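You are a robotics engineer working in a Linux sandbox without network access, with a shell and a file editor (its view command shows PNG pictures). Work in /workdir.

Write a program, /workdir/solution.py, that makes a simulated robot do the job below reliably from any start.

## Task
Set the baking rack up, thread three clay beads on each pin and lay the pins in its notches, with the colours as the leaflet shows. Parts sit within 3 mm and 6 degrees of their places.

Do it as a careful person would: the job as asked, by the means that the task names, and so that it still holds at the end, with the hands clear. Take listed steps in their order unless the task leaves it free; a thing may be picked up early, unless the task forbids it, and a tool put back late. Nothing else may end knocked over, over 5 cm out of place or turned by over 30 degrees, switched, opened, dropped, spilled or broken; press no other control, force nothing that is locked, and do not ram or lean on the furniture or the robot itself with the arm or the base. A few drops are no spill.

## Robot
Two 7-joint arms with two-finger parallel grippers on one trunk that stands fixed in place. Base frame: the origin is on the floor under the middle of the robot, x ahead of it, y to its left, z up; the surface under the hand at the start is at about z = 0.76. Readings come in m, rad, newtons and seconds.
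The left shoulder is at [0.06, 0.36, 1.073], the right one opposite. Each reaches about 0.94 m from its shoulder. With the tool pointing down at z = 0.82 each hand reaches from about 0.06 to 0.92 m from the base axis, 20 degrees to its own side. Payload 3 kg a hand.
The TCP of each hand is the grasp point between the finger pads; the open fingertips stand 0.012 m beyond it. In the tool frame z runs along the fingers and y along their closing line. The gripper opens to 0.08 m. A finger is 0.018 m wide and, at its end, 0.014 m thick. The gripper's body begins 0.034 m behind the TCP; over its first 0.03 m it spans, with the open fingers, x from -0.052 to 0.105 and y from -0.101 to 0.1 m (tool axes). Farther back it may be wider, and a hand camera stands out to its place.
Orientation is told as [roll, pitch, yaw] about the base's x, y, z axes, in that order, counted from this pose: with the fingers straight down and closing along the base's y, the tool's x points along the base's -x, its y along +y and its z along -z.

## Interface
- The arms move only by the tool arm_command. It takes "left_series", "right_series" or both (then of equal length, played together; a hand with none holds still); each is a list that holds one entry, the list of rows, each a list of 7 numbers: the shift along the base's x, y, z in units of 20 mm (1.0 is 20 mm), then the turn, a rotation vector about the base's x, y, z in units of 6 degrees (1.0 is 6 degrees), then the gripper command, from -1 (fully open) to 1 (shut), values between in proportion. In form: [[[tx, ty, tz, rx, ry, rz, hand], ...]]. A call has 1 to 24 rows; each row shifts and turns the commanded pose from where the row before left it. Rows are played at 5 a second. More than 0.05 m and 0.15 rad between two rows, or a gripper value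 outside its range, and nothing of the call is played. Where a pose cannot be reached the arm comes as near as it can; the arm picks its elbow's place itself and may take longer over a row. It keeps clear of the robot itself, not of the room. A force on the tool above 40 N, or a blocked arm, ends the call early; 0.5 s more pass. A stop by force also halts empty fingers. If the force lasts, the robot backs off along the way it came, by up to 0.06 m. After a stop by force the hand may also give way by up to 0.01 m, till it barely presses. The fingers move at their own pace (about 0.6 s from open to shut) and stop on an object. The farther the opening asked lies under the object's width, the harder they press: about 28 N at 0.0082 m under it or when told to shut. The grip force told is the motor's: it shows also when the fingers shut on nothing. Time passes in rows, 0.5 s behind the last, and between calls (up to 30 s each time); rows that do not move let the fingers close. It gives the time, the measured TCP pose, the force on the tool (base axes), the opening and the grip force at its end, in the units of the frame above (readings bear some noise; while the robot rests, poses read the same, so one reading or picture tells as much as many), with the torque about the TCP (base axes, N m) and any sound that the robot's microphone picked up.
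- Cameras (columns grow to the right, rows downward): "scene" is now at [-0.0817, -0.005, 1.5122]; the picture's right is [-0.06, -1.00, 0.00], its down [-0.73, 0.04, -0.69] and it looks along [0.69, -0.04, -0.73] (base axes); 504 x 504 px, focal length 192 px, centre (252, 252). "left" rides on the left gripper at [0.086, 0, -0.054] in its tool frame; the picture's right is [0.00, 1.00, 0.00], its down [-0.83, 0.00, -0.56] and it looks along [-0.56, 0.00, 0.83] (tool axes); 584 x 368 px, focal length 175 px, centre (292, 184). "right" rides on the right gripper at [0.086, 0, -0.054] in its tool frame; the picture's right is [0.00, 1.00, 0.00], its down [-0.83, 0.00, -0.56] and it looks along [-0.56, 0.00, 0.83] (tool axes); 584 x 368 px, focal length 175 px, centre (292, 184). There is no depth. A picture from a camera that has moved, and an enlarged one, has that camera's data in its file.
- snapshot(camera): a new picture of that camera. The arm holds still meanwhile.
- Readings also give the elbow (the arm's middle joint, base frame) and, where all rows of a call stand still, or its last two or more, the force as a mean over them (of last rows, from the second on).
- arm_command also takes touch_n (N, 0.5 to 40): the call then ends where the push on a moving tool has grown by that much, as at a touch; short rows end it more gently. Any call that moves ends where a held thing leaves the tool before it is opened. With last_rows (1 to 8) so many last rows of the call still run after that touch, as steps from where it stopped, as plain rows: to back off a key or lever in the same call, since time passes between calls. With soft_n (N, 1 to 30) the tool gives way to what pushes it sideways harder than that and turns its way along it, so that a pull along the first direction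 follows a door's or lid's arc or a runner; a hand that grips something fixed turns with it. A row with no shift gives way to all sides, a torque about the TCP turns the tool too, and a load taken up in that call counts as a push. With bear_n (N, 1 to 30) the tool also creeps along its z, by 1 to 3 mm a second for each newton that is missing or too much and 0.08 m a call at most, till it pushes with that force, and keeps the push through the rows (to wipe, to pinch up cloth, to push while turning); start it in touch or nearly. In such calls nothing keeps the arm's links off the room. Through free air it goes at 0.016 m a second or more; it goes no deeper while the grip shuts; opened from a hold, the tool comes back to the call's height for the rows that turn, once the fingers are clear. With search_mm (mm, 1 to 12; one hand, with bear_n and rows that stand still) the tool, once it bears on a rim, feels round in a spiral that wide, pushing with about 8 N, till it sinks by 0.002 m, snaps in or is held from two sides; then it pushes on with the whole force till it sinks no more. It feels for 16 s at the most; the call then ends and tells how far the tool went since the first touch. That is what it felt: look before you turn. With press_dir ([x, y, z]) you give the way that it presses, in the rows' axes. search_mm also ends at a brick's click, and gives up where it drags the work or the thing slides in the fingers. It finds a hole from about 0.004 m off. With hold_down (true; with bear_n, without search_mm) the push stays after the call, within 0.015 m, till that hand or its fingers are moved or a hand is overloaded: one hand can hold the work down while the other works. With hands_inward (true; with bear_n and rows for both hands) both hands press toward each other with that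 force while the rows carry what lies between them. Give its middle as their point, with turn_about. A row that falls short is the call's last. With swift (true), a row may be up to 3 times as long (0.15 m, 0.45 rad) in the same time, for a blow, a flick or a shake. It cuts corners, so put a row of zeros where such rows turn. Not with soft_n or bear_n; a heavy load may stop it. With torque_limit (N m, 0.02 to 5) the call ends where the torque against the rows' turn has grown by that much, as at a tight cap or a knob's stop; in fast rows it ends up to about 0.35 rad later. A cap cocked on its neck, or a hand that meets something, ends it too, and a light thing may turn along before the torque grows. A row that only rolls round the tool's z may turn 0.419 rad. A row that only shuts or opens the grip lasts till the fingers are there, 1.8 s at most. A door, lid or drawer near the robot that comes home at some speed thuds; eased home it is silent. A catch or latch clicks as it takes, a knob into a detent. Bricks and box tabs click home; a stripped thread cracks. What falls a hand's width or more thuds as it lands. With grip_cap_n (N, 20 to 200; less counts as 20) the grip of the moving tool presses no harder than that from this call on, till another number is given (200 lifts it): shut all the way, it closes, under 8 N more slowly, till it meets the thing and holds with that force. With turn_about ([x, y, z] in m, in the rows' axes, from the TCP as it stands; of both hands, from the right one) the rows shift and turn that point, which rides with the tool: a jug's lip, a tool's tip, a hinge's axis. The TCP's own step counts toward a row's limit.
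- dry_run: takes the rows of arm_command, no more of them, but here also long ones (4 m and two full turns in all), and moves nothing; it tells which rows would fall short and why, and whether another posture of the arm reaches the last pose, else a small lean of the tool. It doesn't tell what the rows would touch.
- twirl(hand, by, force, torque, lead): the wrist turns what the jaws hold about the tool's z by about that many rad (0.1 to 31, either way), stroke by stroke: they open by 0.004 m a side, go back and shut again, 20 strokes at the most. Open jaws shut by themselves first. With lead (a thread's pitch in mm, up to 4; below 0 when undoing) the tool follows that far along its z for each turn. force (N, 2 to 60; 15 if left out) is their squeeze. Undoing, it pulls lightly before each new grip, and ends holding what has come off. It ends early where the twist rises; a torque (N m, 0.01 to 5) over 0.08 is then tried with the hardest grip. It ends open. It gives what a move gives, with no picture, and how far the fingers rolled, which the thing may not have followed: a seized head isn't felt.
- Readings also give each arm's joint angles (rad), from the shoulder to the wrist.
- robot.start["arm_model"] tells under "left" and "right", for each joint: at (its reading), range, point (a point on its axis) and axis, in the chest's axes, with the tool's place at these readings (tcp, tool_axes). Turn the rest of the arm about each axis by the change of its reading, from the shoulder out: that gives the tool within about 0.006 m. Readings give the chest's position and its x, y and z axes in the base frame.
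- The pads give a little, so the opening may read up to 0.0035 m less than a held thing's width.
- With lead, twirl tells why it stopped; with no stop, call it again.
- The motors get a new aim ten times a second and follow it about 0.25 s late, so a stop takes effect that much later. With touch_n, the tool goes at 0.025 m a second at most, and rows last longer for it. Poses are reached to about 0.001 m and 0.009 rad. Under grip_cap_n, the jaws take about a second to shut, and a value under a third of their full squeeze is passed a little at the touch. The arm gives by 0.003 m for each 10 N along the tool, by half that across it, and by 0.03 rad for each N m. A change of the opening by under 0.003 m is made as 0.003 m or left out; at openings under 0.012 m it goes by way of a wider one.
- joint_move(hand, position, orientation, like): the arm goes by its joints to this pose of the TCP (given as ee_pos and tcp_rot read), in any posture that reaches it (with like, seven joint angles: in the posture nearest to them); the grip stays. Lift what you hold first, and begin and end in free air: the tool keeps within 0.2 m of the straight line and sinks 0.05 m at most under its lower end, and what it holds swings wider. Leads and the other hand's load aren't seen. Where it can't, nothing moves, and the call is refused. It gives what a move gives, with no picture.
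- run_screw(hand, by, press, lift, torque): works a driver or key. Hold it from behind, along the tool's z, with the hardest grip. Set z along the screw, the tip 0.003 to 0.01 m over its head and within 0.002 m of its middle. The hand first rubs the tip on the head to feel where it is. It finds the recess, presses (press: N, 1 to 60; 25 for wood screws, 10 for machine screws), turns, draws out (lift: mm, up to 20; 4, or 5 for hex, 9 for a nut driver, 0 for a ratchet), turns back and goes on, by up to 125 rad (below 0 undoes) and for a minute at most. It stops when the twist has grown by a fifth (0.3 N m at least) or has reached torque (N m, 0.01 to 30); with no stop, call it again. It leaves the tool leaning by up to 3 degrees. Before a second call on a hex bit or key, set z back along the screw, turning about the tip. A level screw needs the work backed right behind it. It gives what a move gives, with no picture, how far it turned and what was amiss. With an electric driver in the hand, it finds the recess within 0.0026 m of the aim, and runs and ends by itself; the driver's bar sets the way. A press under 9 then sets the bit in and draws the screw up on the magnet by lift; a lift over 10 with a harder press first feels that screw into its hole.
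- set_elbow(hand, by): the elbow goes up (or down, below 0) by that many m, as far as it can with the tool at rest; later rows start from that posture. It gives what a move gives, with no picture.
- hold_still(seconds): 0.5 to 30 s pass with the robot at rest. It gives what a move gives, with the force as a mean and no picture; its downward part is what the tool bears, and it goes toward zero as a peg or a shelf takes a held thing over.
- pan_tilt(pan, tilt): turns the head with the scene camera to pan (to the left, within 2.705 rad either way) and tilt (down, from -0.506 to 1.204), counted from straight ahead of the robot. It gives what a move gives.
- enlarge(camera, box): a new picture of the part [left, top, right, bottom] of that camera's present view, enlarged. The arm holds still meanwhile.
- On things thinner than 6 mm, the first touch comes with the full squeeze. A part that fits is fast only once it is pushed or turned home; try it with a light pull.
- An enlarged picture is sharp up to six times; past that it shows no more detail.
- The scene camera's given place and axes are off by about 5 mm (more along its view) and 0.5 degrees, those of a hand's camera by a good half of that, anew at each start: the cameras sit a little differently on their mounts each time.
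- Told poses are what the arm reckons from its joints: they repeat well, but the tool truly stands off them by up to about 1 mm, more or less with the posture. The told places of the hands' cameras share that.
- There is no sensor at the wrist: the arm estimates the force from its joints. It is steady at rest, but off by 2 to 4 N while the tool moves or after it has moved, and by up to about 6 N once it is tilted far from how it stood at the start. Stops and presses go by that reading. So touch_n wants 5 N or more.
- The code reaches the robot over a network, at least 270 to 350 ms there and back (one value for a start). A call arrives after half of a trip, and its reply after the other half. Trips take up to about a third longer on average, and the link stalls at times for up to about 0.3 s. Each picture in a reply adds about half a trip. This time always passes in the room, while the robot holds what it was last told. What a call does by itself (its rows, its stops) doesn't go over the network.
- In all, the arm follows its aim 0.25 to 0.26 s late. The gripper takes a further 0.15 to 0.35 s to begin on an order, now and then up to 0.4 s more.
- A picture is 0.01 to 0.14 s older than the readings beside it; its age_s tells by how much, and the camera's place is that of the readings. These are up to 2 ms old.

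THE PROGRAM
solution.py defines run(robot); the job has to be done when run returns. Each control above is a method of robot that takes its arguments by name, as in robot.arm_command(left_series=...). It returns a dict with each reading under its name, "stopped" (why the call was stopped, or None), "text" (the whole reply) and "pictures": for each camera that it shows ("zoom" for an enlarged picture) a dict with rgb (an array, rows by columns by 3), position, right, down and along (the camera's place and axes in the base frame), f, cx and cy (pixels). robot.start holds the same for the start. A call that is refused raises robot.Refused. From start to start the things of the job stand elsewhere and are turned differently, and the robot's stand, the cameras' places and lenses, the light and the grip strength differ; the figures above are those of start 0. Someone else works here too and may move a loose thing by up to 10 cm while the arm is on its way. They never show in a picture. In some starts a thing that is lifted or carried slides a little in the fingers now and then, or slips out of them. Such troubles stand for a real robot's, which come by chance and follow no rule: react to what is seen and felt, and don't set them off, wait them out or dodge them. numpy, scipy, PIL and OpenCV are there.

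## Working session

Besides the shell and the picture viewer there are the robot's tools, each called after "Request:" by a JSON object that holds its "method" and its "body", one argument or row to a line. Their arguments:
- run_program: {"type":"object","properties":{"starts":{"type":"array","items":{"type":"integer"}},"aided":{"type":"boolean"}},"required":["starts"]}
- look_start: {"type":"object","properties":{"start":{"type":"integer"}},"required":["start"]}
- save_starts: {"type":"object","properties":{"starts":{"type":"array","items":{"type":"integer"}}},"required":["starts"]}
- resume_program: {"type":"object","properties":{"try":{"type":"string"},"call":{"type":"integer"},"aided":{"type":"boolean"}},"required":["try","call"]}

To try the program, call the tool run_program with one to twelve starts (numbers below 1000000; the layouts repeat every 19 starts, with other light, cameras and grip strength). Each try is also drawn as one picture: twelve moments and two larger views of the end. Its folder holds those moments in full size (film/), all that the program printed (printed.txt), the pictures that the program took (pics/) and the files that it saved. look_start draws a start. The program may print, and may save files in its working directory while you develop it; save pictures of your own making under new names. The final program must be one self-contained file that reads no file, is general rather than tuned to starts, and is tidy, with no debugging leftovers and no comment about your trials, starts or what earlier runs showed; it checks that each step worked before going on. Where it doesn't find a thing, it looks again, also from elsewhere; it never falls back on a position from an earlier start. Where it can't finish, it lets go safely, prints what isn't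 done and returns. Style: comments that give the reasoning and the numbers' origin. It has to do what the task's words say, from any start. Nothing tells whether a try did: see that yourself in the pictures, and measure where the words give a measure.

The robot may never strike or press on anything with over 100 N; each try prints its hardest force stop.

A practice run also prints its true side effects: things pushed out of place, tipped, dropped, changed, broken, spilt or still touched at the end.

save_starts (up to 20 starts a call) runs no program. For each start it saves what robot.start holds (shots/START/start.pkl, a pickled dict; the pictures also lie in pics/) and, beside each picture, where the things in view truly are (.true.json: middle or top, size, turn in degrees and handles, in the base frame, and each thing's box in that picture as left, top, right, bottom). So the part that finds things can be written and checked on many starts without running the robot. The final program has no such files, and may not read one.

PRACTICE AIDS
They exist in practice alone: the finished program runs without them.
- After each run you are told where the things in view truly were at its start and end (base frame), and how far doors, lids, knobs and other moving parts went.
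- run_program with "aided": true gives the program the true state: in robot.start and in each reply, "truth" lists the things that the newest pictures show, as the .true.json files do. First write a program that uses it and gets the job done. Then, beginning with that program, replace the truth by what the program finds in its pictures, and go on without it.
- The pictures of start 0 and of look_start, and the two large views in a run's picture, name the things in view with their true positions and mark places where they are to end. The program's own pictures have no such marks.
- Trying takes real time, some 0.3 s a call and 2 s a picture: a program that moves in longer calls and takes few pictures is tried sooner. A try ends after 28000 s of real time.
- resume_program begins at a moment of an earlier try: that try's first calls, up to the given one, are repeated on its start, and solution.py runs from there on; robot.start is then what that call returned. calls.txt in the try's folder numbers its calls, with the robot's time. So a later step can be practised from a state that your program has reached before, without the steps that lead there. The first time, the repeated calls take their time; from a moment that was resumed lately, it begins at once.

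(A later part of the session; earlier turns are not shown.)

Request:
{"method": "run_program", "body": {
  "starts": [45,53,1,50,59,60,61,62,63,64,65,66],
  "aided": true
}}

```text
start 45: the program ran to its end; ended at 1152 s after 645 calls; force stops 0; side effects: none; picture: runs/025_start45/film.png
truly, at the start (base frame, m): notched rack side middle [0.849, 0.092, 0.797], turned -135.0 degrees; notched rack side middle [0.82, 0.064, 0.797], turned -135.0 degrees; bead pin middle [0.721, 0.057, 0.835], turned -135.0 degrees; clay bead middle [0.614, 0.075, 0.779], turned 169.0 degrees; clay bead middle [0.619, 0.01, 0.779], turned 24.0 degrees; clay bead middle [0.382, -0.174, 0.779], turned 41.0 degrees; bead pin middle [0.767, 0.011, 0.835], turned -135.0 degrees; clay bead middle [0.544, 0.005, 0.779], turned -15.0 degrees; clay bead middle [0.508, -0.025, 0.779], turned 35.0 degrees; clay bead middle [0.547, -0.206, 0.779], turned 98.0 degrees; bead pin middle [0.813, -0.035, 0.835], turned -135.0 degrees; clay bead middle [0.518, -0.278, 0.779], turned -59.0 degrees; clay bead middle [0.613, -0.242, 0.779], turned -86.0 degrees; clay bead middle [0.42, -0.253, 0.779], turned -66.0 degrees; baking rack base middle [0.686, -0.106, 0.776], turned -135.0 degrees; bead board middle [0.658, -0.078, 0.775], turned -135.0 degrees
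truly, at the end (base frame, m): notched rack side middle [0.712, -0.077, 0.797], turned -135.0 degrees; notched rack side middle [0.658, -0.132, 0.797], turned -135.0 degrees; bead pin middle [0.656, -0.077, 0.809], turned -45.0 degrees; clay bead middle [0.728, -0.12, 0.809], turned 136.0 degrees; clay bead middle [0.714, -0.134, 0.809], turned -44.0 degrees; clay bead middle [0.699, -0.149, 0.809], turned 135.0 degrees; bead pin middle [0.684, -0.106, 0.809], turned 136.0 degrees; clay bead middle [0.7, -0.09, 0.809], turned 136.0 degrees; clay bead middle [0.685, -0.105, 0.809], turned 136.0 degrees; clay bead middle [0.67, -0.119, 0.809], turned -44.0 degrees; bead pin middle [0.713, -0.135, 0.809], turned 136.0 degrees; clay bead middle [0.671, -0.063, 0.809], turned 135.0 degrees; clay bead middle [0.656, -0.077, 0.809], turned 135.0 degrees; clay bead middle [0.643, -0.091, 0.809], turned 135.0 degrees
The rack is set up and all three pins lie in it.

start 53: the program ran to its end; ended at 1076 s after 587 calls; force stops 0; side effects: none; picture: runs/025_start53/film.png
truly, at the start (base frame, m): notched rack side middle [0.635, 0.265, 0.797], turned -90.0 degrees; notched rack side middle [0.635, 0.225, 0.797], turned -90.0 degrees; bead pin middle [0.57, 0.15, 0.835], turned -90.0 degrees; clay bead middle [0.509, 0.039, 0.779], turned 156.0 degrees; clay bead middle [0.635, -0.218, 0.779], turned -15.0 degrees; clay bead middle [0.716, -0.265, 0.779], turned 29.0 degrees; bead pin middle [0.635, 0.15, 0.835], turned -90.0 degrees; clay bead middle [0.458, -0.155, 0.77], turned 7.0 degrees; clay bead middle [0.51, -0.275, 0.779], turned -24.0 degrees; clay bead middle [0.455, -0.276, 0.77], turned 91.0 degrees; bead pin middle [0.7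, 0.15, 0.835], turned -90.0 degrees; clay bead middle [0.705, -0.203, 0.779], turned 61.0 degrees; clay bead middle [0.657, -0.107, 0.779], turned 172.0 degrees; clay bead middle [0.576, -0.098, 0.779], turned -43.0 degrees; baking rack base middle [0.66, 0.01, 0.776], turned -90.0 degrees; bead board middle [0.62, 0.01, 0.775], turned -90.0 degrees
truly, at the end (base frame, m): notched rack side middle [0.661, 0.044, 0.797], turned -91.0 degrees; notched rack side middle [0.658, -0.033, 0.797], turned -91.0 degrees; bead pin middle [0.62, 0.006, 0.809], turned -1.0 degrees; clay bead middle [0.701, 0.026, 0.809], turned -2.0 degrees; clay bead middle [0.7, 0.004, 0.809], turned 178.0 degrees; clay bead middle [0.699, -0.016, 0.809], turned -2.0 degrees; bead pin middle [0.66, 0.005, 0.809], turned 178.0 degrees; clay bead middle [0.66, 0.026, 0.809], turned 178.0 degrees; clay bead middle [0.659, 0.006, 0.809], turned 178.0 degrees; clay bead middle [0.659, -0.014, 0.809], turned -2.0 degrees; bead pin middle [0.7, 0.003, 0.809], turned 178.0 degrees; clay bead middle [0.62, 0.027, 0.809], turned 179.0 degrees; clay bead middle [0.62, 0.007, 0.809], turned 179.0 degrees; clay bead middle [0.619, -0.013, 0.809], turned -1.0 degrees
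Trying again: the side does not go into its slot.
The rack is set up and all three pins lie in it.

start 1: the program ran to its end; ended at 1027 s after 579 calls; force stops 0; side effects: none; picture: runs/025_start1/film.png
truly, at the start (base frame, m): notched rack side middle [0.635, 0.265, 0.797], turned -90.0 degrees; notched rack side middle [0.635, 0.225, 0.797], turned -90.0 degrees; bead pin middle [0.57, 0.15, 0.835], turned -90.0 degrees; clay bead middle [0.448, -0.086, 0.77], turned 68.0 degrees; clay bead middle [0.583, -0.247, 0.779], turned -13.0 degrees; clay bead middle [0.553, -0.056, 0.779], turned 36.0 degrees; bead pin middle [0.635, 0.15, 0.835], turned -90.0 degrees; clay bead middle [0.506, 0.018, 0.779], turned -9.0 degrees; clay bead middle [0.509, -0.236, 0.779], turned 46.0 degrees; clay bead middle [0.508, -0.068, 0.779], turned -38.0 degrees; bead pin middle [0.7, 0.15, 0.835], turned -90.0 degrees; clay bead middle [0.776, -0.299, 0.77], turned -49.0 degrees; clay bead middle [0.631, -0.224, 0.779], turned -76.0 degrees; clay bead middle [0.635, -0.113, 0.779], turned 73.0 degrees; bead board middle [0.62, 0.01, 0.775], turned -90.0 degrees; baking rack base middle [0.66, 0.01, 0.776], turned -90.0 degrees
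truly, at the end (base frame, m): notched rack side middle [0.66, 0.048, 0.797], turned -90.0 degrees; notched rack side middle [0.66, -0.028, 0.797], turned -90.0 degrees; bead pin middle [0.62, 0.008, 0.809], turned 0.0 degrees; clay bead middle [0.7, 0.03, 0.809], turned 179.0 degrees; clay bead middle [0.699, 0.01, 0.809], turned 179.0 degrees; clay bead middle [0.699, -0.01, 0.809], turned -1.0 degrees; bead pin middle [0.66, 0.009, 0.809], turned -1.0 degrees; clay bead middle [0.66, 0.029, 0.809], turned 179.0 degrees; clay bead middle [0.66, 0.009, 0.809], turned 179.0 degrees; clay bead middle [0.659, -0.011, 0.809], turned 179.0 degrees; bead pin middle [0.699, 0.009, 0.809], turned 179.0 degrees; clay bead middle [0.62, 0.029, 0.809], turned -180.0 degrees; clay bead middle [0.62, 0.009, 0.809], turned 0.0 degrees; clay bead middle [0.62, -0.011, 0.809], turned 180.0 degrees
Trying again: bead 3 of the far pin is no longer as it was.
The rack is set up and all three pins lie in it.

start 50: the program ran to its end; ended at 903 s after 533 calls; force stops 0; side effects: none; picture: runs/025_start50/film.png
truly, at the start (base frame, m): notched rack side middle [0.813, 0.198, 0.797], turned -135.0 degrees; notched rack side middle [0.785, 0.17, 0.797], turned -135.0 degrees; bead pin middle [0.686, 0.163, 0.835], turned -135.0 degrees; clay bead middle [0.315, -0.051, 0.77], turned 50.0 degrees; clay bead middle [0.634, 0.129, 0.779], turned -115.0 degrees; clay bead middle [0.357, -0.212, 0.77], turned -38.0 degrees; bead pin middle [0.732, 0.117, 0.835], turned -135.0 degrees; clay bead middle [0.421, -0.214, 0.77], turned 139.0 degrees; clay bead middle [0.474, 0.03, 0.779], turned 104.0 degrees; clay bead middle [0.559, 0.121, 0.779],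 turned -108.0 degrees; bead pin middle [0.778, 0.071, 0.835], turned -135.0 degrees; clay bead middle [0.424, 0.019, 0.779], turned -159.0 degrees; clay bead middle [0.353, -0.114, 0.779], turned 162.0 degrees; clay bead middle [0.491, -0.025, 0.779], turned -154.0 degrees; baking rack base middle [0.651, 0.0, 0.776], turned -135.0 degrees; burnt clay offcut middle [0.611, -0.435, 0.764], turned -83.0 degrees
truly, at the end (base frame, m): notched rack side middle [0.678, 0.027, 0.797], turned -135.0 degrees; notched rack side middle [0.623, -0.027, 0.797], turned -135.0 degrees; bead pin middle [0.622, 0.028, 0.809], turned 134.0 degrees; clay bead middle [0.694, -0.014, 0.809], turned 134.0 degrees; clay bead middle [0.679, -0.028, 0.809], turned 135.0 degrees; clay bead middle [0.665, -0.042, 0.809], turned -46.0 degrees; bead pin middle [0.65, -0.001, 0.809], turned 134.0 degrees; clay bead middle [0.665, 0.013, 0.809], turned 134.0 degrees; clay bead middle [0.65, -0.001, 0.809], turned 134.0 degrees; clay bead middle [0.636, -0.015, 0.809], turned 134.0 degrees; bead pin middle [0.679, -0.028, 0.809], turned 134.0 degrees; clay bead middle [0.638, 0.042, 0.809], turned 134.0 degrees; clay bead middle [0.623, 0.028, 0.809], turned 134.0 degrees; clay bead middle [0.609, 0.015, 0.809], turned 134.0 degrees; kitchen scale tare button middle [0.445, -0.805, 0.929], slid to -0.0 (shut 0.0, open 0.002)
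truly, parts that move: kitchen scale tare button slides from 0 (shut) to 2 (open) mm: -0 at the start, -0 to -0 on the way, -0 at the end
The rack is set up and all three pins lie in it.

start 59: the program ran to its end; ended at 1024 s after 576 calls; force stops 0; side effects: none; picture: runs/025_start59/film.png
truly, at the start (base frame, m): notched rack side middle [0.485, 0.615, 0.797], turned -90.0 degrees; notched rack side middle [0.485, 0.575, 0.797], turned -90.0 degrees; bead pin middle [0.42, 0.5, 0.835], turned -90.0 degrees; clay bead middle [0.362, 0.432, 0.779], turned 54.0 degrees; clay bead middle [0.422, 0.273, 0.779], turned 84.0 degrees; clay bead middle [0.306, 0.272, 0.77], turned 167.0 degrees; bead pin middle [0.485, 0.5, 0.835], turned -90.0 degrees; clay bead middle [0.361, 0.309, 0.779], turned 23.0 degrees; clay bead middle [0.5, 0.114, 0.779], turned -38.0 degrees; clay bead middle [0.59, 0.07, 0.779], turned 62.0 degrees; bead pin middle [0.55, 0.5, 0.835], turned -90.0 degrees; clay bead middle [0.544, 0.461, 0.779], turned 144.0 degrees; clay bead middle [0.445, 0.098, 0.779], turned -109.0 degrees; clay bead middle [0.497, 0.065, 0.779], turned 75.0 degrees; bead board middle [0.47, 0.36, 0.775], turned -90.0 degrees; baking rack base middle [0.51, 0.36, 0.776], turned -90.0 degrees
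truly, at the end (base frame, m): notched rack side middle [0.51, 0.398, 0.797], turned -90.0 degrees; notched rack side middle [0.51, 0.321, 0.797], turned -90.0 degrees; bead pin middle [0.47, 0.359, 0.809], turned 0.0 degrees; clay bead middle [0.55, 0.379, 0.809], turned 0.0 degrees; clay bead middle [0.55, 0.359, 0.809], turned 180.0 degrees; clay bead middle [0.55, 0.339, 0.809], turned -180.0 degrees; bead pin middle [0.51, 0.359, 0.809], turned 180.0 degrees; clay bead middle [0.51, 0.38, 0.809], turned 0.0 degrees; clay bead middle [0.51, 0.36, 0.809], turned 0.0 degrees; clay bead middle [0.51, 0.34, 0.809], turned 0.0 degrees; bead pin middle [0.55, 0.359, 0.809], turned 0.0 degrees; clay bead middle [0.47, 0.379, 0.809], turned 0.0 degrees; clay bead middle [0.47, 0.359, 0.809], turned -180.0 degrees; clay bead middle [0.47, 0.339, 0.809], turned -180.0 degrees
Trying again: bead 1 of the far pin is no longer as it was.
The rack is set up and all three pins lie in it.

start 60: the program ran to its end; ended at 921 s after 777 calls; force stops 0; side effects: none; picture: runs/025_start60/film.png
truly, at the start (base frame, m): notched rack side middle [0.884, 0.198, 0.797], turned -135.0 degrees; notched rack side middle [0.856, 0.17, 0.797], turned -135.0 degrees; bead pin middle [0.757, 0.163, 0.835], turned -135.0 degrees; clay bead middle [0.797, 0.171, 0.779], turned 51.0 degrees; clay bead middle [0.622, 0.05, 0.779], turned 28.0 degrees; clay bead middle [0.359, -0.135, 0.77], turned 168.0 degrees; bead pin middle [0.803, 0.117, 0.835], turned -135.0 degrees; clay bead middle [0.487, -0.237, 0.77], turned -97.0 degrees; clay bead middle [0.405, -0.013, 0.77], turned 55.0 degrees; clay bead middle [0.535, -0.073, 0.779], turned -9.0 degrees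; bead pin middle [0.849, 0.071, 0.835], turned -135.0 degrees; clay bead middle [0.71, 0.129, 0.779], turned 24.0 degrees; clay bead middle [0.518, 0.101, 0.77], turned -168.0 degrees; clay bead middle [0.541, 0.036, 0.779], turned -5.0 degrees; baking rack base middle [0.721, 0.0, 0.776], turned -135.0 degrees; bead board middle [0.693, 0.028, 0.775], turned -135.0 degrees
truly, at the end (base frame, m): notched rack side middle [0.74, 0.034, 0.797], turned -134.0 degrees; notched rack side middle [0.687, -0.021, 0.797], turned -134.0 degrees; bead pin middle [0.757, 0.163, 0.835], turned -135.0 degrees; clay bead middle [0.849, 0.07, 0.813], turned -168.0 degrees; clay bead middle [0.849, 0.071, 0.833], turned 76.0 degrees; clay bead middle [0.849, 0.071, 0.853], turned 58.0 degrees; bead pin middle [0.802, 0.117, 0.835], turned -135.0 degrees; clay bead middle [0.802, 0.118, 0.813], turned -143.0 degrees; clay bead middle [0.803, 0.117, 0.833], turned -170.0 degrees; clay bead middle [0.802, 0.117, 0.853], turned -59.0 degrees; bead pin middle [0.849, 0.071, 0.835], turned -136.0 degrees; clay bead middle [0.756, 0.163, 0.813], turned -22.0 degrees; clay bead middle [0.757, 0.163, 0.833], turned 83.0 degrees; clay bead middle [0.541, 0.036, 0.779], turned -5.0 degrees
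Trying again: the left hand does not reach its pose.
Trying again: no hand can look there.
Trying again: no hand can look there.
Trying again: no hand can look there.
Trying again: no hand can look there.
Trying again: no hand can look there.
Trying again: no hand can look there.
Trying again: no hand can look there.
Trying again: no hand can look there.
Giving up: a step keeps failing.
Trying again: the left hand has no clear route.
Trying again: the left hand has no clear route.
Trying again: the left hand has no clear route.
Trying again: the left hand has no clear route.
Trying again: the left hand has no clear route.
Trying again: the left hand has no clear route.
Trying again: the left hand has no clear route.
Trying again: the left hand has no clear route.
Trying again: the left hand has no clear route.
Trying again: the left hand has no clear route.
Giving up: a step keeps failing.
Not done: bead 2 of the near pin is not threaded; bead 3 of the near pin is not threaded; the far pin is not laid; the middle pin is not laid; the near pin is not laid.

start 61: the program ran to its end; ended at 1062 s after 596 calls; force stops 0; side effects: none; picture: runs/025_start61/film.png
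truly, at the start (base frame, m): notched rack side middle [0.813, 0.127, 0.797], turned -135.0 degrees; notched rack side middle [0.785, 0.099, 0.797], turned -135.0 degrees; bead pin middle [0.686, 0.092, 0.835], turned -135.0 degrees; clay bead middle [0.528, -0.102, 0.779], turned 32.0 degrees; clay bead middle [0.558, -0.216, 0.779], turned -156.0 degrees; clay bead middle [0.481, -0.093, 0.779], turned 120.0 degrees; bead pin middle [0.732, 0.046, 0.835], turned -135.0 degrees; clay bead middle [0.455, -0.286, 0.779], turned 163.0 degrees; clay bead middle [0.451, -0.03, 0.779], turned 86.0 degrees; clay bead middle [0.479, -0.231, 0.779], turned 133.0 degrees; bead pin middle [0.778, 0.0, 0.835], turned -135.0 degrees; clay bead middle [0.339, -0.146, 0.779], turned 12.0 degrees; clay bead middle [0.504, -0.307, 0.779], turned 167.0 degrees; clay bead middle [0.472, 0.054, 0.77], turned -146.0 degrees; bead board middle [0.622, -0.042, 0.775], turned -135.0 degrees; baking rack base middle [0.651, -0.071, 0.776], turned -135.0 degrees
truly, at the end (base frame, m): notched rack side middle [0.677, -0.044, 0.797], turned -136.0 degrees; notched rack side middle [0.622, -0.097, 0.797], turned -135.0 degrees; bead pin middle [0.62, -0.042, 0.809], turned 134.0 degrees; clay bead middle [0.692, -0.085, 0.809], turned 134.0 degrees; clay bead middle [0.678, -0.099, 0.809], turned 134.0 degrees; clay bead middle [0.663, -0.113, 0.809], turned -46.0 degrees; bead pin middle [0.649, -0.07, 0.809], turned 134.0 degrees; clay bead middle [0.664, -0.056, 0.809], turned -46.0 degrees; clay bead middle [0.649, -0.07, 0.809], turned -46.0 degrees; clay bead middle [0.635, -0.084, 0.809], turned 134.0 degrees; bead pin middle [0.677, -0.1, 0.809], turned 134.0 degrees; clay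 bead middle [0.635, -0.027, 0.809], turned 134.0 degrees; clay bead middle [0.621, -0.041, 0.809], turned 134.0 degrees; clay bead middle [0.606, -0.056, 0.809], turned -46.0 degrees; kitchen scale tare button middle [0.445, -0.876, 0.929], slid to -0.0 (shut 0.0, open 0.002)
truly, parts that move: kitchen scale tare button slides from 0 (shut) to 2 (open) mm: -0 at the start, -0 to -0 on the way, -0 at the end
Trying again: bead 1 of the middle pin is no longer as it was.
The rack is set up and all three pins lie in it.

start 62: the program ran to its end; ended at 1134 s after 605 calls; force stops 0; side effects: none; picture: runs/025_start62/film.png
truly, at the start (base frame, m): notched rack side middle [0.435, 0.665, 0.797], turned -90.0 degrees; notched rack side middle [0.435, 0.625, 0.797], turned -90.0 degrees; bead pin middle [0.37, 0.55, 0.835], turned -90.0 degrees; clay bead middle [0.494, 0.177, 0.779], turned -9.0 degrees; clay bead middle [0.315, 0.407, 0.779], turned 110.0 degrees; clay bead middle [0.461, 0.593, 0.779], turned -153.0 degrees; bead pin middle [0.435, 0.55, 0.835], turned -90.0 degrees; clay bead middle [0.275, 0.074, 0.77], turned 76.0 degrees; clay bead middle [0.612, 0.16, 0.77], turned 151.0 degrees; clay bead middle [0.354, 0.224, 0.779], turned 23.0 degrees; bead pin middle [0.5, 0.55, 0.835], turned -90.0 degrees; clay bead middle [0.284, 0.449, 0.779], turned 171.0 degrees; clay bead middle [0.503, 0.118, 0.779], turned -32.0 degrees; clay bead middle [0.297, 0.189, 0.779], turned -101.0 degrees; bead board middle [0.42, 0.41, 0.775], turned -90.0 degrees; baking rack base middle [0.46, 0.41, 0.776], turned -90.0 degrees
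truly, at the end (base frame, m): notched rack side middle [0.46, 0.448, 0.797], turned -90.0 degrees; notched rack side middle [0.46, 0.372, 0.797], turned -90.0 degrees; bead pin middle [0.42, 0.409, 0.809], turned 0.0 degrees; clay bead middle [0.5, 0.43, 0.809], turned 0.0 degrees; clay bead middle [0.5, 0.41, 0.809], turned 175.0 degrees; clay bead middle [0.5, 0.39, 0.809], turned -180.0 degrees; bead pin middle [0.46, 0.409, 0.809], turned -180.0 degrees; clay bead middle [0.46, 0.43, 0.809], turned 0.0 degrees; clay bead middle [0.46, 0.41, 0.809], turned -180.0 degrees; clay bead middle [0.46, 0.39, 0.809], turned -2.0 degrees; bead pin middle [0.5, 0.409, 0.809], turned 0.0 degrees; clay bead middle [0.42, 0.43, 0.809], turned -180.0 degrees; clay bead middle [0.42, 0.41, 0.809], turned 0.0 degrees; clay bead middle [0.42, 0.39, 0.809], turned 0.0 degrees
Trying again: bead 1 of the far pin is no longer as it was.
The rack is set up and all three pins lie in it.

start 63: the program ran to its end; ended at 683 s after 369 calls; force stops 0; side effects: none; picture: runs/025_start63/film.png
truly, at the start (base frame, m): notched rack side middle [0.635, 0.265, 0.797], turned -90.0 degrees; notched rack side middle [0.635, 0.225, 0.797], turned -90.0 degrees; bead pin middle [0.57, 0.15, 0.835], turned -90.0 degrees; clay bead middle [0.476, 0.161, 0.779], turned 31.0 degrees; clay bead middle [0.574, -0.258, 0.779], turned 33.0 degrees; clay bead middle [0.672, -0.231, 0.779], turned 146.0 degrees; bead pin middle [0.635, 0.15, 0.835], turned -90.0 degrees; clay bead middle [0.596, -0.168, 0.779], turned 29.0 degrees; clay bead middle [0.785, -0.236, 0.77], turned 87.0 degrees; clay bead middle [0.57, -0.112, 0.779], turned -110.0 degrees; bead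 pin middle [0.7, 0.15, 0.835], turned -90.0 degrees; clay bead middle [0.508, -0.014, 0.779], turned -55.0 degrees; clay bead middle [0.691, -0.326, 0.77], turned -26.0 degrees; clay bead middle [0.484, -0.084, 0.779], turned -111.0 degrees; baking rack base middle [0.66, 0.01, 0.776], turned -90.0 degrees; bead board middle [0.62, 0.01, 0.775], turned -90.0 degrees
truly, at the end (base frame, m): notched rack side middle [0.651, 0.198, 0.782], turned -90.0 degrees; notched rack side middle [0.66, -0.029, 0.797], turned -90.0 degrees; bead pin middle [0.57, 0.15, 0.835], turned -90.0 degrees; clay bead middle [0.476, 0.161, 0.779], turned 31.0 degrees; clay bead middle [0.574, -0.258, 0.779], turned 33.0 degrees; clay bead middle [0.672, -0.231, 0.779], turned 146.0 degrees; bead pin middle [0.635, 0.15, 0.835], turned -90.0 degrees; clay bead middle [0.596, -0.168, 0.779], turned 29.0 degrees; clay bead middle [0.785, -0.236, 0.77], turned 87.0 degrees; clay bead middle [0.57, -0.112, 0.779], turned -110.0 degrees; bead pin middle [0.7, 0.148, 0.836], turned -90.0 degrees; clay bead middle [0.508, -0.014, 0.779], turned -55.0 degrees; clay bead middle [0.691, -0.326, 0.77], turned -26.0 degrees; clay bead middle [0.484, -0.084, 0.779], turned -111.0 degrees
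Trying again: the left hand's fingers are empty.
Trying again: a side of the rack is not to be found.
Trying again: a side of the rack is not to be found.
Trying again: a side of the rack is not to be found.
Trying again: a side of the rack is not to be found.
Trying again: a side of the rack is not to be found.
Trying again: a side of the rack is not to be found.
Trying again: a side of the rack is not to be found.
Trying again: a side of the rack is not to be found.
Trying again: a side of the rack is not to be found.
Giving up: a step keeps failing.
Not done: side 2 is not in the base; bead 1 of the far pin is not threaded; bead 2 of the far pin is not threaded; bead 3 of the far pin is not threaded; bead 1 of the middle pin is not threaded; bead 2 of the middle pin is not threaded; bead 3 of the middle pin is not threaded; bead 1 of the near pin is not threaded; bead 2 of the near pin is not threaded; bead 3 of the near pin is not threaded; the far pin is not laid; the middle pin is not laid; the near pin is not laid.

start 64: the program ran to its end; ended at 1145 s after 600 calls; force stops 0; side effects: none; picture: runs/025_start64/film.png
truly, at the start (base frame, m): notched rack side middle [0.849, 0.092, 0.797], turned -135.0 degrees; notched rack side middle [0.82, 0.064, 0.797], turned -135.0 degrees; bead pin middle [0.721, 0.057, 0.835], turned -135.0 degrees; clay bead middle [0.614, 0.075, 0.779], turned 169.0 degrees; clay bead middle [0.619, 0.01, 0.779], turned 24.0 degrees; bead pin middle [0.767, 0.011, 0.835], turned -135.0 degrees; clay bead middle [0.544, 0.005, 0.779], turned -15.0 degrees; clay bead middle [0.508, -0.025, 0.779], turned 35.0 degrees; clay bead middle [0.547, -0.206, 0.779], turned 98.0 degrees; bead pin middle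 [0.813, -0.035, 0.835], turned -135.0 degrees; clay bead middle [0.518, -0.279, 0.779], turned -59.0 degrees; clay bead middle [0.613, -0.243, 0.779], turned -86.0 degrees; bead rack leaflet middle [0.825, -0.302, 0.893], turned -133.0 degrees; baking rack base middle [0.686, -0.106, 0.776], turned -135.0 degrees; bead board middle [0.658, -0.078, 0.775], turned -135.0 degrees; burnt clay offcut middle [0.686, -0.53, 0.766], turned -135.0 degrees
truly, at the end (base frame, m): notched rack side middle [0.715, -0.08, 0.797], turned -135.0 degrees; notched rack side middle [0.66, -0.133, 0.797], turned -136.0 degrees; bead pin middle [0.658, -0.079, 0.809], turned 134.0 degrees; clay bead middle [0.729, -0.121, 0.809], turned 135.0 degrees; clay bead middle [0.714, -0.135, 0.809], turned -45.0 degrees; clay bead middle [0.7, -0.149, 0.809], turned 135.0 degrees; bead pin middle [0.687, -0.107, 0.809], turned 135.0 degrees; clay bead middle [0.702, -0.092, 0.809], turned 135.0 degrees; clay bead middle [0.687, -0.106, 0.809], turned -46.0 degrees; clay bead middle [0.673, -0.12, 0.809], turned -45.0 degrees; bead pin middle [0.714, -0.136, 0.809], turned 135.0 degrees; clay bead middle [0.673, -0.064, 0.809], turned 134.0 degrees; clay bead middle [0.659, -0.078, 0.809], turned 134.0 degrees; clay bead middle [0.645, -0.092, 0.809], turned 134.0 degrees
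The rack is set up and all three pins lie in it.

start 65: the program ran to its end; ended at 965 s after 559 calls; force stops 0; side effects: none; picture: runs/025_start65/film.png
truly, at the start (base frame, m): notched rack side middle [0.848, 0.163, 0.797], turned -135.0 degrees; notched rack side middle [0.82, 0.135, 0.797], turned -135.0 degrees; bead pin middle [0.721, 0.127, 0.835], turned -135.0 degrees; clay bead middle [0.466, -0.027, 0.779], turned -16.0 degrees; clay bead middle [0.57, 0.016, 0.779], turned -90.0 degrees; bead pin middle [0.767, 0.081, 0.835], turned -135.0 degrees; clay bead middle [0.472, -0.231, 0.779], turned -66.0 degrees; clay bead middle [0.601, 0.132, 0.779], turned 136.0 degrees; clay bead middle [0.535, -0.213, 0.779], turned -9.0 degrees; bead pin middle [0.813, 0.035, 0.835], turned -135.0 degrees; clay bead middle [0.53, -0.293, 0.779], turned 2.0 degrees; clay bead middle [0.49, 0.088, 0.77], turned 24.0 degrees; clay bead middle [0.52, -0.149, 0.779], turned 72.0 degrees; burnt clay offcut middle [0.647, -0.47, 0.764], turned -83.0 degrees; burnt clay offcut middle [0.686, -0.459, 0.766], turned -135.0 degrees; bead rack leaflet middle [0.837, -0.218, 0.893], turned -138.0 degrees
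truly, at the end (base frame, m): notched rack side middle [0.713, -0.008, 0.797], turned -135.0 degrees; notched rack side middle [0.659, -0.062, 0.797], turned -135.0 degrees; bead pin middle [0.657, -0.007, 0.809], turned 135.0 degrees; clay bead middle [0.729, -0.049, 0.809], turned 135.0 degrees; clay bead middle [0.714, -0.064, 0.809], turned -45.0 degrees; clay bead middle [0.7, -0.079, 0.809], turned 135.0 degrees; bead pin middle [0.686, -0.035, 0.809], turned 135.0 degrees; clay bead middle [0.701, -0.021, 0.809], turned -45.0 degrees; clay bead middle [0.686, -0.035, 0.809], turned 135.0 degrees; clay bead middle [0.672, -0.049, 0.809], turned -45.0 degrees; bead pin middle [0.713, -0.065, 0.809], turned 135.0 degrees; clay bead middle [0.672, 0.008, 0.809], turned -45.0 degrees; clay bead middle [0.658, -0.007, 0.809], turned -45.0 degrees; clay bead middle [0.643, -0.021, 0.809], turned -45.0 degrees; kitchen scale tare button middle [0.48, -0.841, 0.929], slid to -0.0 (shut 0.0, open 0.002)
truly, parts that move: kitchen scale tare button slides from 0 (shut) to 2 (open) mm: -0 at the start, -0 to -0 on the way, -0 at the end
The rack is set up and all three pins lie in it.

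start 66: the program ran to its end; ended at 912 s after 541 calls; force stops 0; side effects: none; picture: runs/025_start66/film.png
truly, at the start (base frame, m): notched rack side middle [0.585, 0.665, 0.797], turned -90.0 degrees; notched rack side middle [0.585, 0.625, 0.797], turned -90.0 degrees; bead pin middle [0.52, 0.55, 0.835], turned -90.0 degrees; clay bead middle [0.568, 0.096, 0.77], turned 139.0 degrees; clay bead middle [0.407, 0.309, 0.77], turned 12.0 degrees; clay bead middle [0.474, 0.463, 0.779], turned 159.0 degrees; bead pin middle [0.585, 0.55, 0.835], turned -90.0 degrees; clay bead middle [0.655, 0.241, 0.779], turned 10.0 degrees; clay bead middle [0.67, 0.096, 0.77], turned 161.0 degrees; clay bead middle [0.471, 0.132, 0.779], turned -102.0 degrees; bead pin middle [0.65, 0.55, 0.835], turned -90.0 degrees; clay bead middle [0.454, 0.181, 0.779], turned 63.0 degrees; clay bead middle [0.766, 0.144, 0.77], turned 150.0 degrees; clay bead middle [0.408, 0.239, 0.77], turned 119.0 degrees; bead board middle [0.57, 0.41, 0.775], turned -90.0 degrees; baking rack base middle [0.61, 0.41, 0.776], turned -90.0 degrees
truly, at the end (base frame, m): notched rack side middle [0.61, 0.448, 0.797], turned -90.0 degrees; notched rack side middle [0.609, 0.371, 0.797], turned -90.0 degrees; bead pin middle [0.569, 0.408, 0.809], turned 180.0 degrees; clay bead middle [0.65, 0.429, 0.809], turned 180.0 degrees; clay bead middle [0.65, 0.409, 0.809], turned 180.0 degrees; clay bead middle [0.65, 0.389, 0.809], turned -4.0 degrees; bead pin middle [0.609, 0.41, 0.809], turned 180.0 degrees; clay bead middle [0.609, 0.43, 0.809], turned 0.0 degrees; clay bead middle [0.609, 0.41, 0.809], turned 0.0 degrees; clay bead middle [0.609, 0.39, 0.809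], turned 180.0 degrees; bead pin middle [0.65, 0.407, 0.809], turned 0.0 degrees; clay bead middle [0.569, 0.43, 0.809], turned 0.0 degrees; clay bead middle [0.569, 0.408, 0.809], turned 0.0 degrees; clay bead middle [0.569, 0.388, 0.809], turned 1.0 degrees
The rack is set up and all three pins lie in it.
```

```bash
cd /workdir; ls; wc -l src/*.py; cat mk.sh; cat src/a_arm.py
```

```text
__pycache__
cal.pkl
cal2.pkl
dev.py
ed.py
lib0.py
mk.sh
mont.py
pic.py
pics
rec.py
runs
shots
sim.py
solution.py
src
src_v1
src_v2
start0
t1.py
t2.py
t_board.py
t_cal.py
t_col.py
t_fing.py
t_fing2.py
t_fing3.py
t_ik.py
t_leaf.py
t_log.py
t_m.py
t_m2.py
t_m3.py
t_shape.py
t_survey.py
t_truth.py
tab.py
v
x_ins.py
x_jm.py
x_side.py
x_survey.py
x_thread.py
    7 src/0_dbg.py
  292 src/a_arm.py
  182 src/b_cam.py
   53 src/c_kit.py
  145 src/d_plan.py
   72 src/e_eye.py
  343 src/f_see.py
  325 src/g_job.py
  557 src/h_job.py
 1976 total
#!/bin/sh
cat src/[0a-h]_*.py "$@" rec.py > solution.py
import itertools
from collections import namedtuple

import cv2
import numpy as np
from scipy import ndimage
from scipy.optimize import least_squares, linear_sum_assignment
from scipy.spatial.transform import Rotation

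MM = 0.001
DEG = np.pi / 180
UP = np.array([0.0, 0.0, 1.0])


class Trouble(Exception):
    """A step did not work; the caller looks again and retries."""


class NoRoute(Trouble):
    """A hand cannot get to a pose, and has not set out for it."""


def vec(*values):
    return np.array(values, float)


def unit(v):
    return v / np.linalg.norm(v, axis=-1, keepdims=True)


def turn(rotvec):
    return cv2.Rodrigues(np.asarray(rotvec, float))[0]


def turn_between(a, b):
    """Rotation vector that takes orientation a to orientation b."""
    return Rotation.from_matrix(b @ a.T).as_rotvec()


def wrap(angle, period=2 * np.pi):
    return (angle + period / 2) % period - period / 2


def heading(v):
    return float(np.arctan2(v[1], v[0]))


def level(yaw):
    return vec(np.cos(yaw), np.sin(yaw), 0)


# ---------------------------------------------------------------------------
# Arms
# ---------------------------------------------------------------------------

TOOL_DOWN = np.diag([-1.0, 1.0, -1.0])
FULL_OPENING = 80 * MM


class Pose(namedtuple("Pose", "p yaw tilt")):
    """A tool pose whose closing line is level, which is all this job needs.

    The camera sits behind the tool and faces along yaw.  A positive tilt
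    raises the camera and leans the wrist away from it.  Yaw is not wrapped,
    since it stands for a definite winding of the last joint.
    """

    @property
    def R(self):
        return turn(UP * self.yaw) @ turn(vec(0, self.tilt, 0)) @ TOOL_DOWN

    def moved(self, shift):
        return self._replace(p=self.p + shift)

    def at_height(self, z):
        return self._replace(p=vec(self.p[0], self.p[1], z))


def between(a, b, step, turn_step):
    """Poses from a (left out) to b, no farther apart than the given steps."""
    swing = np.hypot(b.yaw - a.yaw, b.tilt - a.tilt)
    n = int(max(1, np.ceil(np.linalg.norm(b.p - a.p) / step), np.ceil(swing / turn_step)))
    return [Pose(*(x + (y - x) * k / n for x, y in zip(a, b))) for k in range(1, n + 1)]


class Kinematics:
    """The arm model that the robot tells, used to judge poses before moving."""

    def __init__(self, model, chest):
        self.rest = np.array(model["at"])
        self.low, self.high = np.array(model["range"]).T
        self.points = np.array(model["point"]) + chest
        self.axes = unit(np.array(model["axis"]))
        self.tcp = np.array(model["tcp"]) + chest
        self.tool = np.array(model["tool_axes"]).T
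        self.shoulder = self.points[0]
        # Parked, the hand is high up beside its shoulder, out of the other arm's way.
        bearing = 75 * DEG * np.sign(self.shoulder[1])
        self.parked = Pose(self.shoulder + 0.33 * level(bearing) + 0.08 * UP, bearing, 0.0)

    def forward(self, q):
        R, t = np.eye(3), np.zeros(3)
        points, axes = [], []
        for point, axis, angle in zip(self.points, self.axes, q - self.rest):
            points.append(R @ point + t)
            axes.append(R @ axis)
            R = R @ turn(axis * angle)
            t = points[-1] - R @ point
        return R @ self.tcp + t, R @ self.tool, np.array(points), np.array(axes)

    def bearing(self, p):
        return heading(p - self.shoulder)

    def yaws(self, p, step, through=0.0):
        """The yaws, a step apart, to which the last joint can wind at p."""
        sign = np.sign(self.axes[6, 2])
        low, high = sorted(self.bearing(p) + sign * vec(self.low[6], self.high[6]))
        # With the tool tilted, the other wrist joints add to that.
        first = np.ceil((low - 1 - through) / step)
        return np.arange(through + first * step, high + 1, step)

    def solve(self, pose):
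        """Elbow-up joint angles for a pose, or None where there are none."""
        R = pose.R
        if np.linalg.norm(pose.p - 0.207 * R[:, 2] - self.shoulder) > 0.81:
            return None
        bearing = self.bearing(pose.p)
        q = vec(bearing * self.axes[0, 2], 0.4, 0, 1.6, 0, 1.1,
                (pose.yaw - bearing) * np.sign(self.axes[6, 2]))
        for _ in range(40):
            p, now, points, axes = self.forward(q)
            # The seventh equation keeps the upper arm untwisted: elbow up.
            miss = np.r_[pose.p - p, 0.3 * cv2.Rodrigues(R @ now.T)[0].ravel(), -0.05 * q[2]]
            if np.abs(miss[:6]).max() < 0.3 * MM:
                return q
            J = np.vstack([np.cross(axes, p - points).T, 0.3 * axes.T, 0.05 * np.eye(7)[2]])
            dq = np.linalg.solve(J.T @ J + 2e-4 * np.eye(7), J.T @ miss)
            q = q + dq * min(1, 0.5 / np.abs(dq).max())
        return None

    def ease(self, pose):
        """How far (rad) the pose keeps all joints from their ends; below 0 out of reach."""
        # The robot keeps hand and wrist about this far from its own column, and farther from the other arm.
        mirror = vec(1, -1, 1)
        columns = np.array([self.shoulder, self.shoulder * mirror, self.parked.p * mirror])
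        tool = np.array([pose.p, pose.p - 0.207 * pose.R[:, 2]])
        if (np.linalg.norm((tool[:, None] - columns)[..., :2], axis=2) < vec(0.22, 0.29, 0.29)).any():
            return -1.0
        q = self.solve(pose)
        if q is None:
            return -1.0
        room = np.minimum(q - self.low, self.high - q)
        # The arm is fully stretched with the elbow at 0.47 rad, before its stop.
        room[3] = min(q[3] - 0.47, self.high[3] - q[3])
        return float(room.min())


class Arm:
    """Moves one hand and keeps track of its commanded pose and its readings."""

    def __init__(self, robot, name, readings):
        self.robot, self.name, self.readings = robot, name, readings
        self.kinematics = Kinematics(robot.start["arm_model"][name],
                                     np.array(robot.start["chest position"]))
        self.opening = FULL_OPENING
        self.pose = Pose(self.p, 0.0, 0.0)
        self.resync()

    @property
    def p(self):
        return np.array(self.readings[self.name + "_ee_pos"])

    @property
    def R(self):
        return Rotation.from_euler("xyz", self.readings[self.name + "_tcp_rot"]).as_matrix() @ TOOL_DOWN

    @property
    def width(self):
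        return self.readings[self.name + "_gripper_width"]

    @property
    def holds(self):
        # The thinnest part, a pin, reads 3.5 mm between the pads.
        return self.opening == 0 and self.width > 1.5 * MM

    @property
    def force(self):
        return np.array(self.readings[self.name + "_wrist_force"])

    def resync(self):
        """Take the measured pose for the commanded one, as the robot does after a stop."""
        R = self.R
        yaw = self.pose.yaw + wrap(heading(R[:, 1]) - np.pi / 2 - self.pose.yaw)
        tilt = np.arctan2(-R[:, 2] @ level(yaw), -R[2, 2])
        self.pose = Pose(self.p, yaw, float(tilt))
        self.aim = self.p, R

    def rows(self, poses):
        p, R = self.aim
        hand = 1 - 2 * self.opening / FULL_OPENING
        rows = []
        for pose in poses:
            rows.append(np.r_[(pose.p - p) / 0.02, turn_between(R, pose.R) / (6 * DEG), hand].tolist())
            p, R = pose.p, pose.R
        return {self.name + "_series": [rows]}

    def play(self, poses, **options):
        """Play one row for each pose.  Returns why the robot stopped, or None."""
        for first in range(0, len(poses), 24):
            chunk = poses[first:first + 24]
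            reply = self.robot.arm_command(**self.rows(chunk), **options)
            self.readings.update(reply)
            self.pose, self.aim = chunk[-1], (chunk[-1].p, chunk[-1].R)
            if reply["stopped"]:
                self.resync()
            if self.opening == 0 and not self.holds:
                raise Trouble(f"the {self.name} hand's fingers are empty")
            if reply["stopped"]:
                return reply["stopped"]
        return None

    def path(self, goals, step, turn_step=0.13):
        poses = [self.pose]
        for goal in goals:
            poses += between(poses[-1], goal, step, turn_step)
        return poses[1:]

    def move(self, *goals, step=40 * MM, turn_step=0.13):
        """Move through free air; anything else than arriving is trouble."""
        for _ in range(3):
            # A last row that stands still lets the arm settle before it is read.
            stopped = self.play(self.path(goals + goals[-1:], step, turn_step))
            if stopped:
                raise Trouble(f"the {self.name} hand stopped: {stopped}")
            miss = np.linalg.norm(self.p - self.pose.p)
            if miss < 3 * MM and np.linalg.norm(turn_between(self.R, self.pose.R)) < 2 * DEG:
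                return
            # A long move may end a little off; after a larger miss the way on is not known to be free.
            dbg('  miss', round(miss / MM, 1), round(np.linalg.norm(turn_between(self.R, self.pose.R)) / DEG, 1))
            self.resync()
            goals = goals[-1:]
            if miss > AMPLE_GAP:
                break
        raise Trouble(f"the {self.name} hand does not reach its pose")

    def can_follow(self, goals):
        """Whether the robot, which also keeps clear of itself, can move through these poses."""
        reply = self.robot.dry_run(**self.rows(self.path(goals, 0.25, 0.7)[:24]))
        if "would fall short" in reply["text"]: dbg('  dry', reply["text"][:110])
        return "would fall short" not in reply["text"]

    @property
    def twisted(self):
        """Over many moves the elbow drifts aside, while all plans count on its being up."""
        planned = self.kinematics.solve(self.pose)
        return planned is not None and np.abs(self.readings[self.name + "_joint angles"] - planned).max() > 1.0

    def untwist(self):
        """Take the planned posture at the present pose; the hand swings, so it has to be far from everything."""
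        orientation = Rotation.from_matrix(self.pose.R @ TOOL_DOWN).as_euler("xyz")
        dbg('  untwist', self.name, np.round(self.readings[self.name + "_joint angles"], 1))
        try:
            self.readings.update(self.robot.joint_move(hand=self.name, position=self.pose.p.tolist(),
                                                       orientation=orientation.tolist(),
                                                       like=self.kinematics.solve(self.pose).tolist()))
        except self.robot.Refused:
            dbg('  untwist refused')
            return      # nothing has moved, and every route is checked for the posture as it is
        self.resync()

    def settle(self, goal):
        """Arrive more exactly: a long move ends up to 1.5 mm off, which a short one can make good."""
        for _ in range(3):
            self.resync()
            self.move(goal, step=10 * MM, turn_step=0.05)
            if np.linalg.norm(self.p - goal.p) < 0.6 * MM:
                break

    def feel(self, goal, step=2 * MM, touch=6):
        """Creep to a pose.  Returns whether the hand met something on the way."""
        return bool(self.play(self.path([goal], step, 0.02), touch_n=touch))

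    def search(self):
        """Bear down on a rim and circle until the held part sinks in."""
        self.play([self.pose] * 2, bear_n=8, search_mm=4, press_dir=[0, 0, -1])
        self.resync()

    def grip(self, opening):
        """Set the fingers; the rows cover their delay and their travel."""
        self.opening = opening
        self.play([self.pose] * 2)
        return self.width
```

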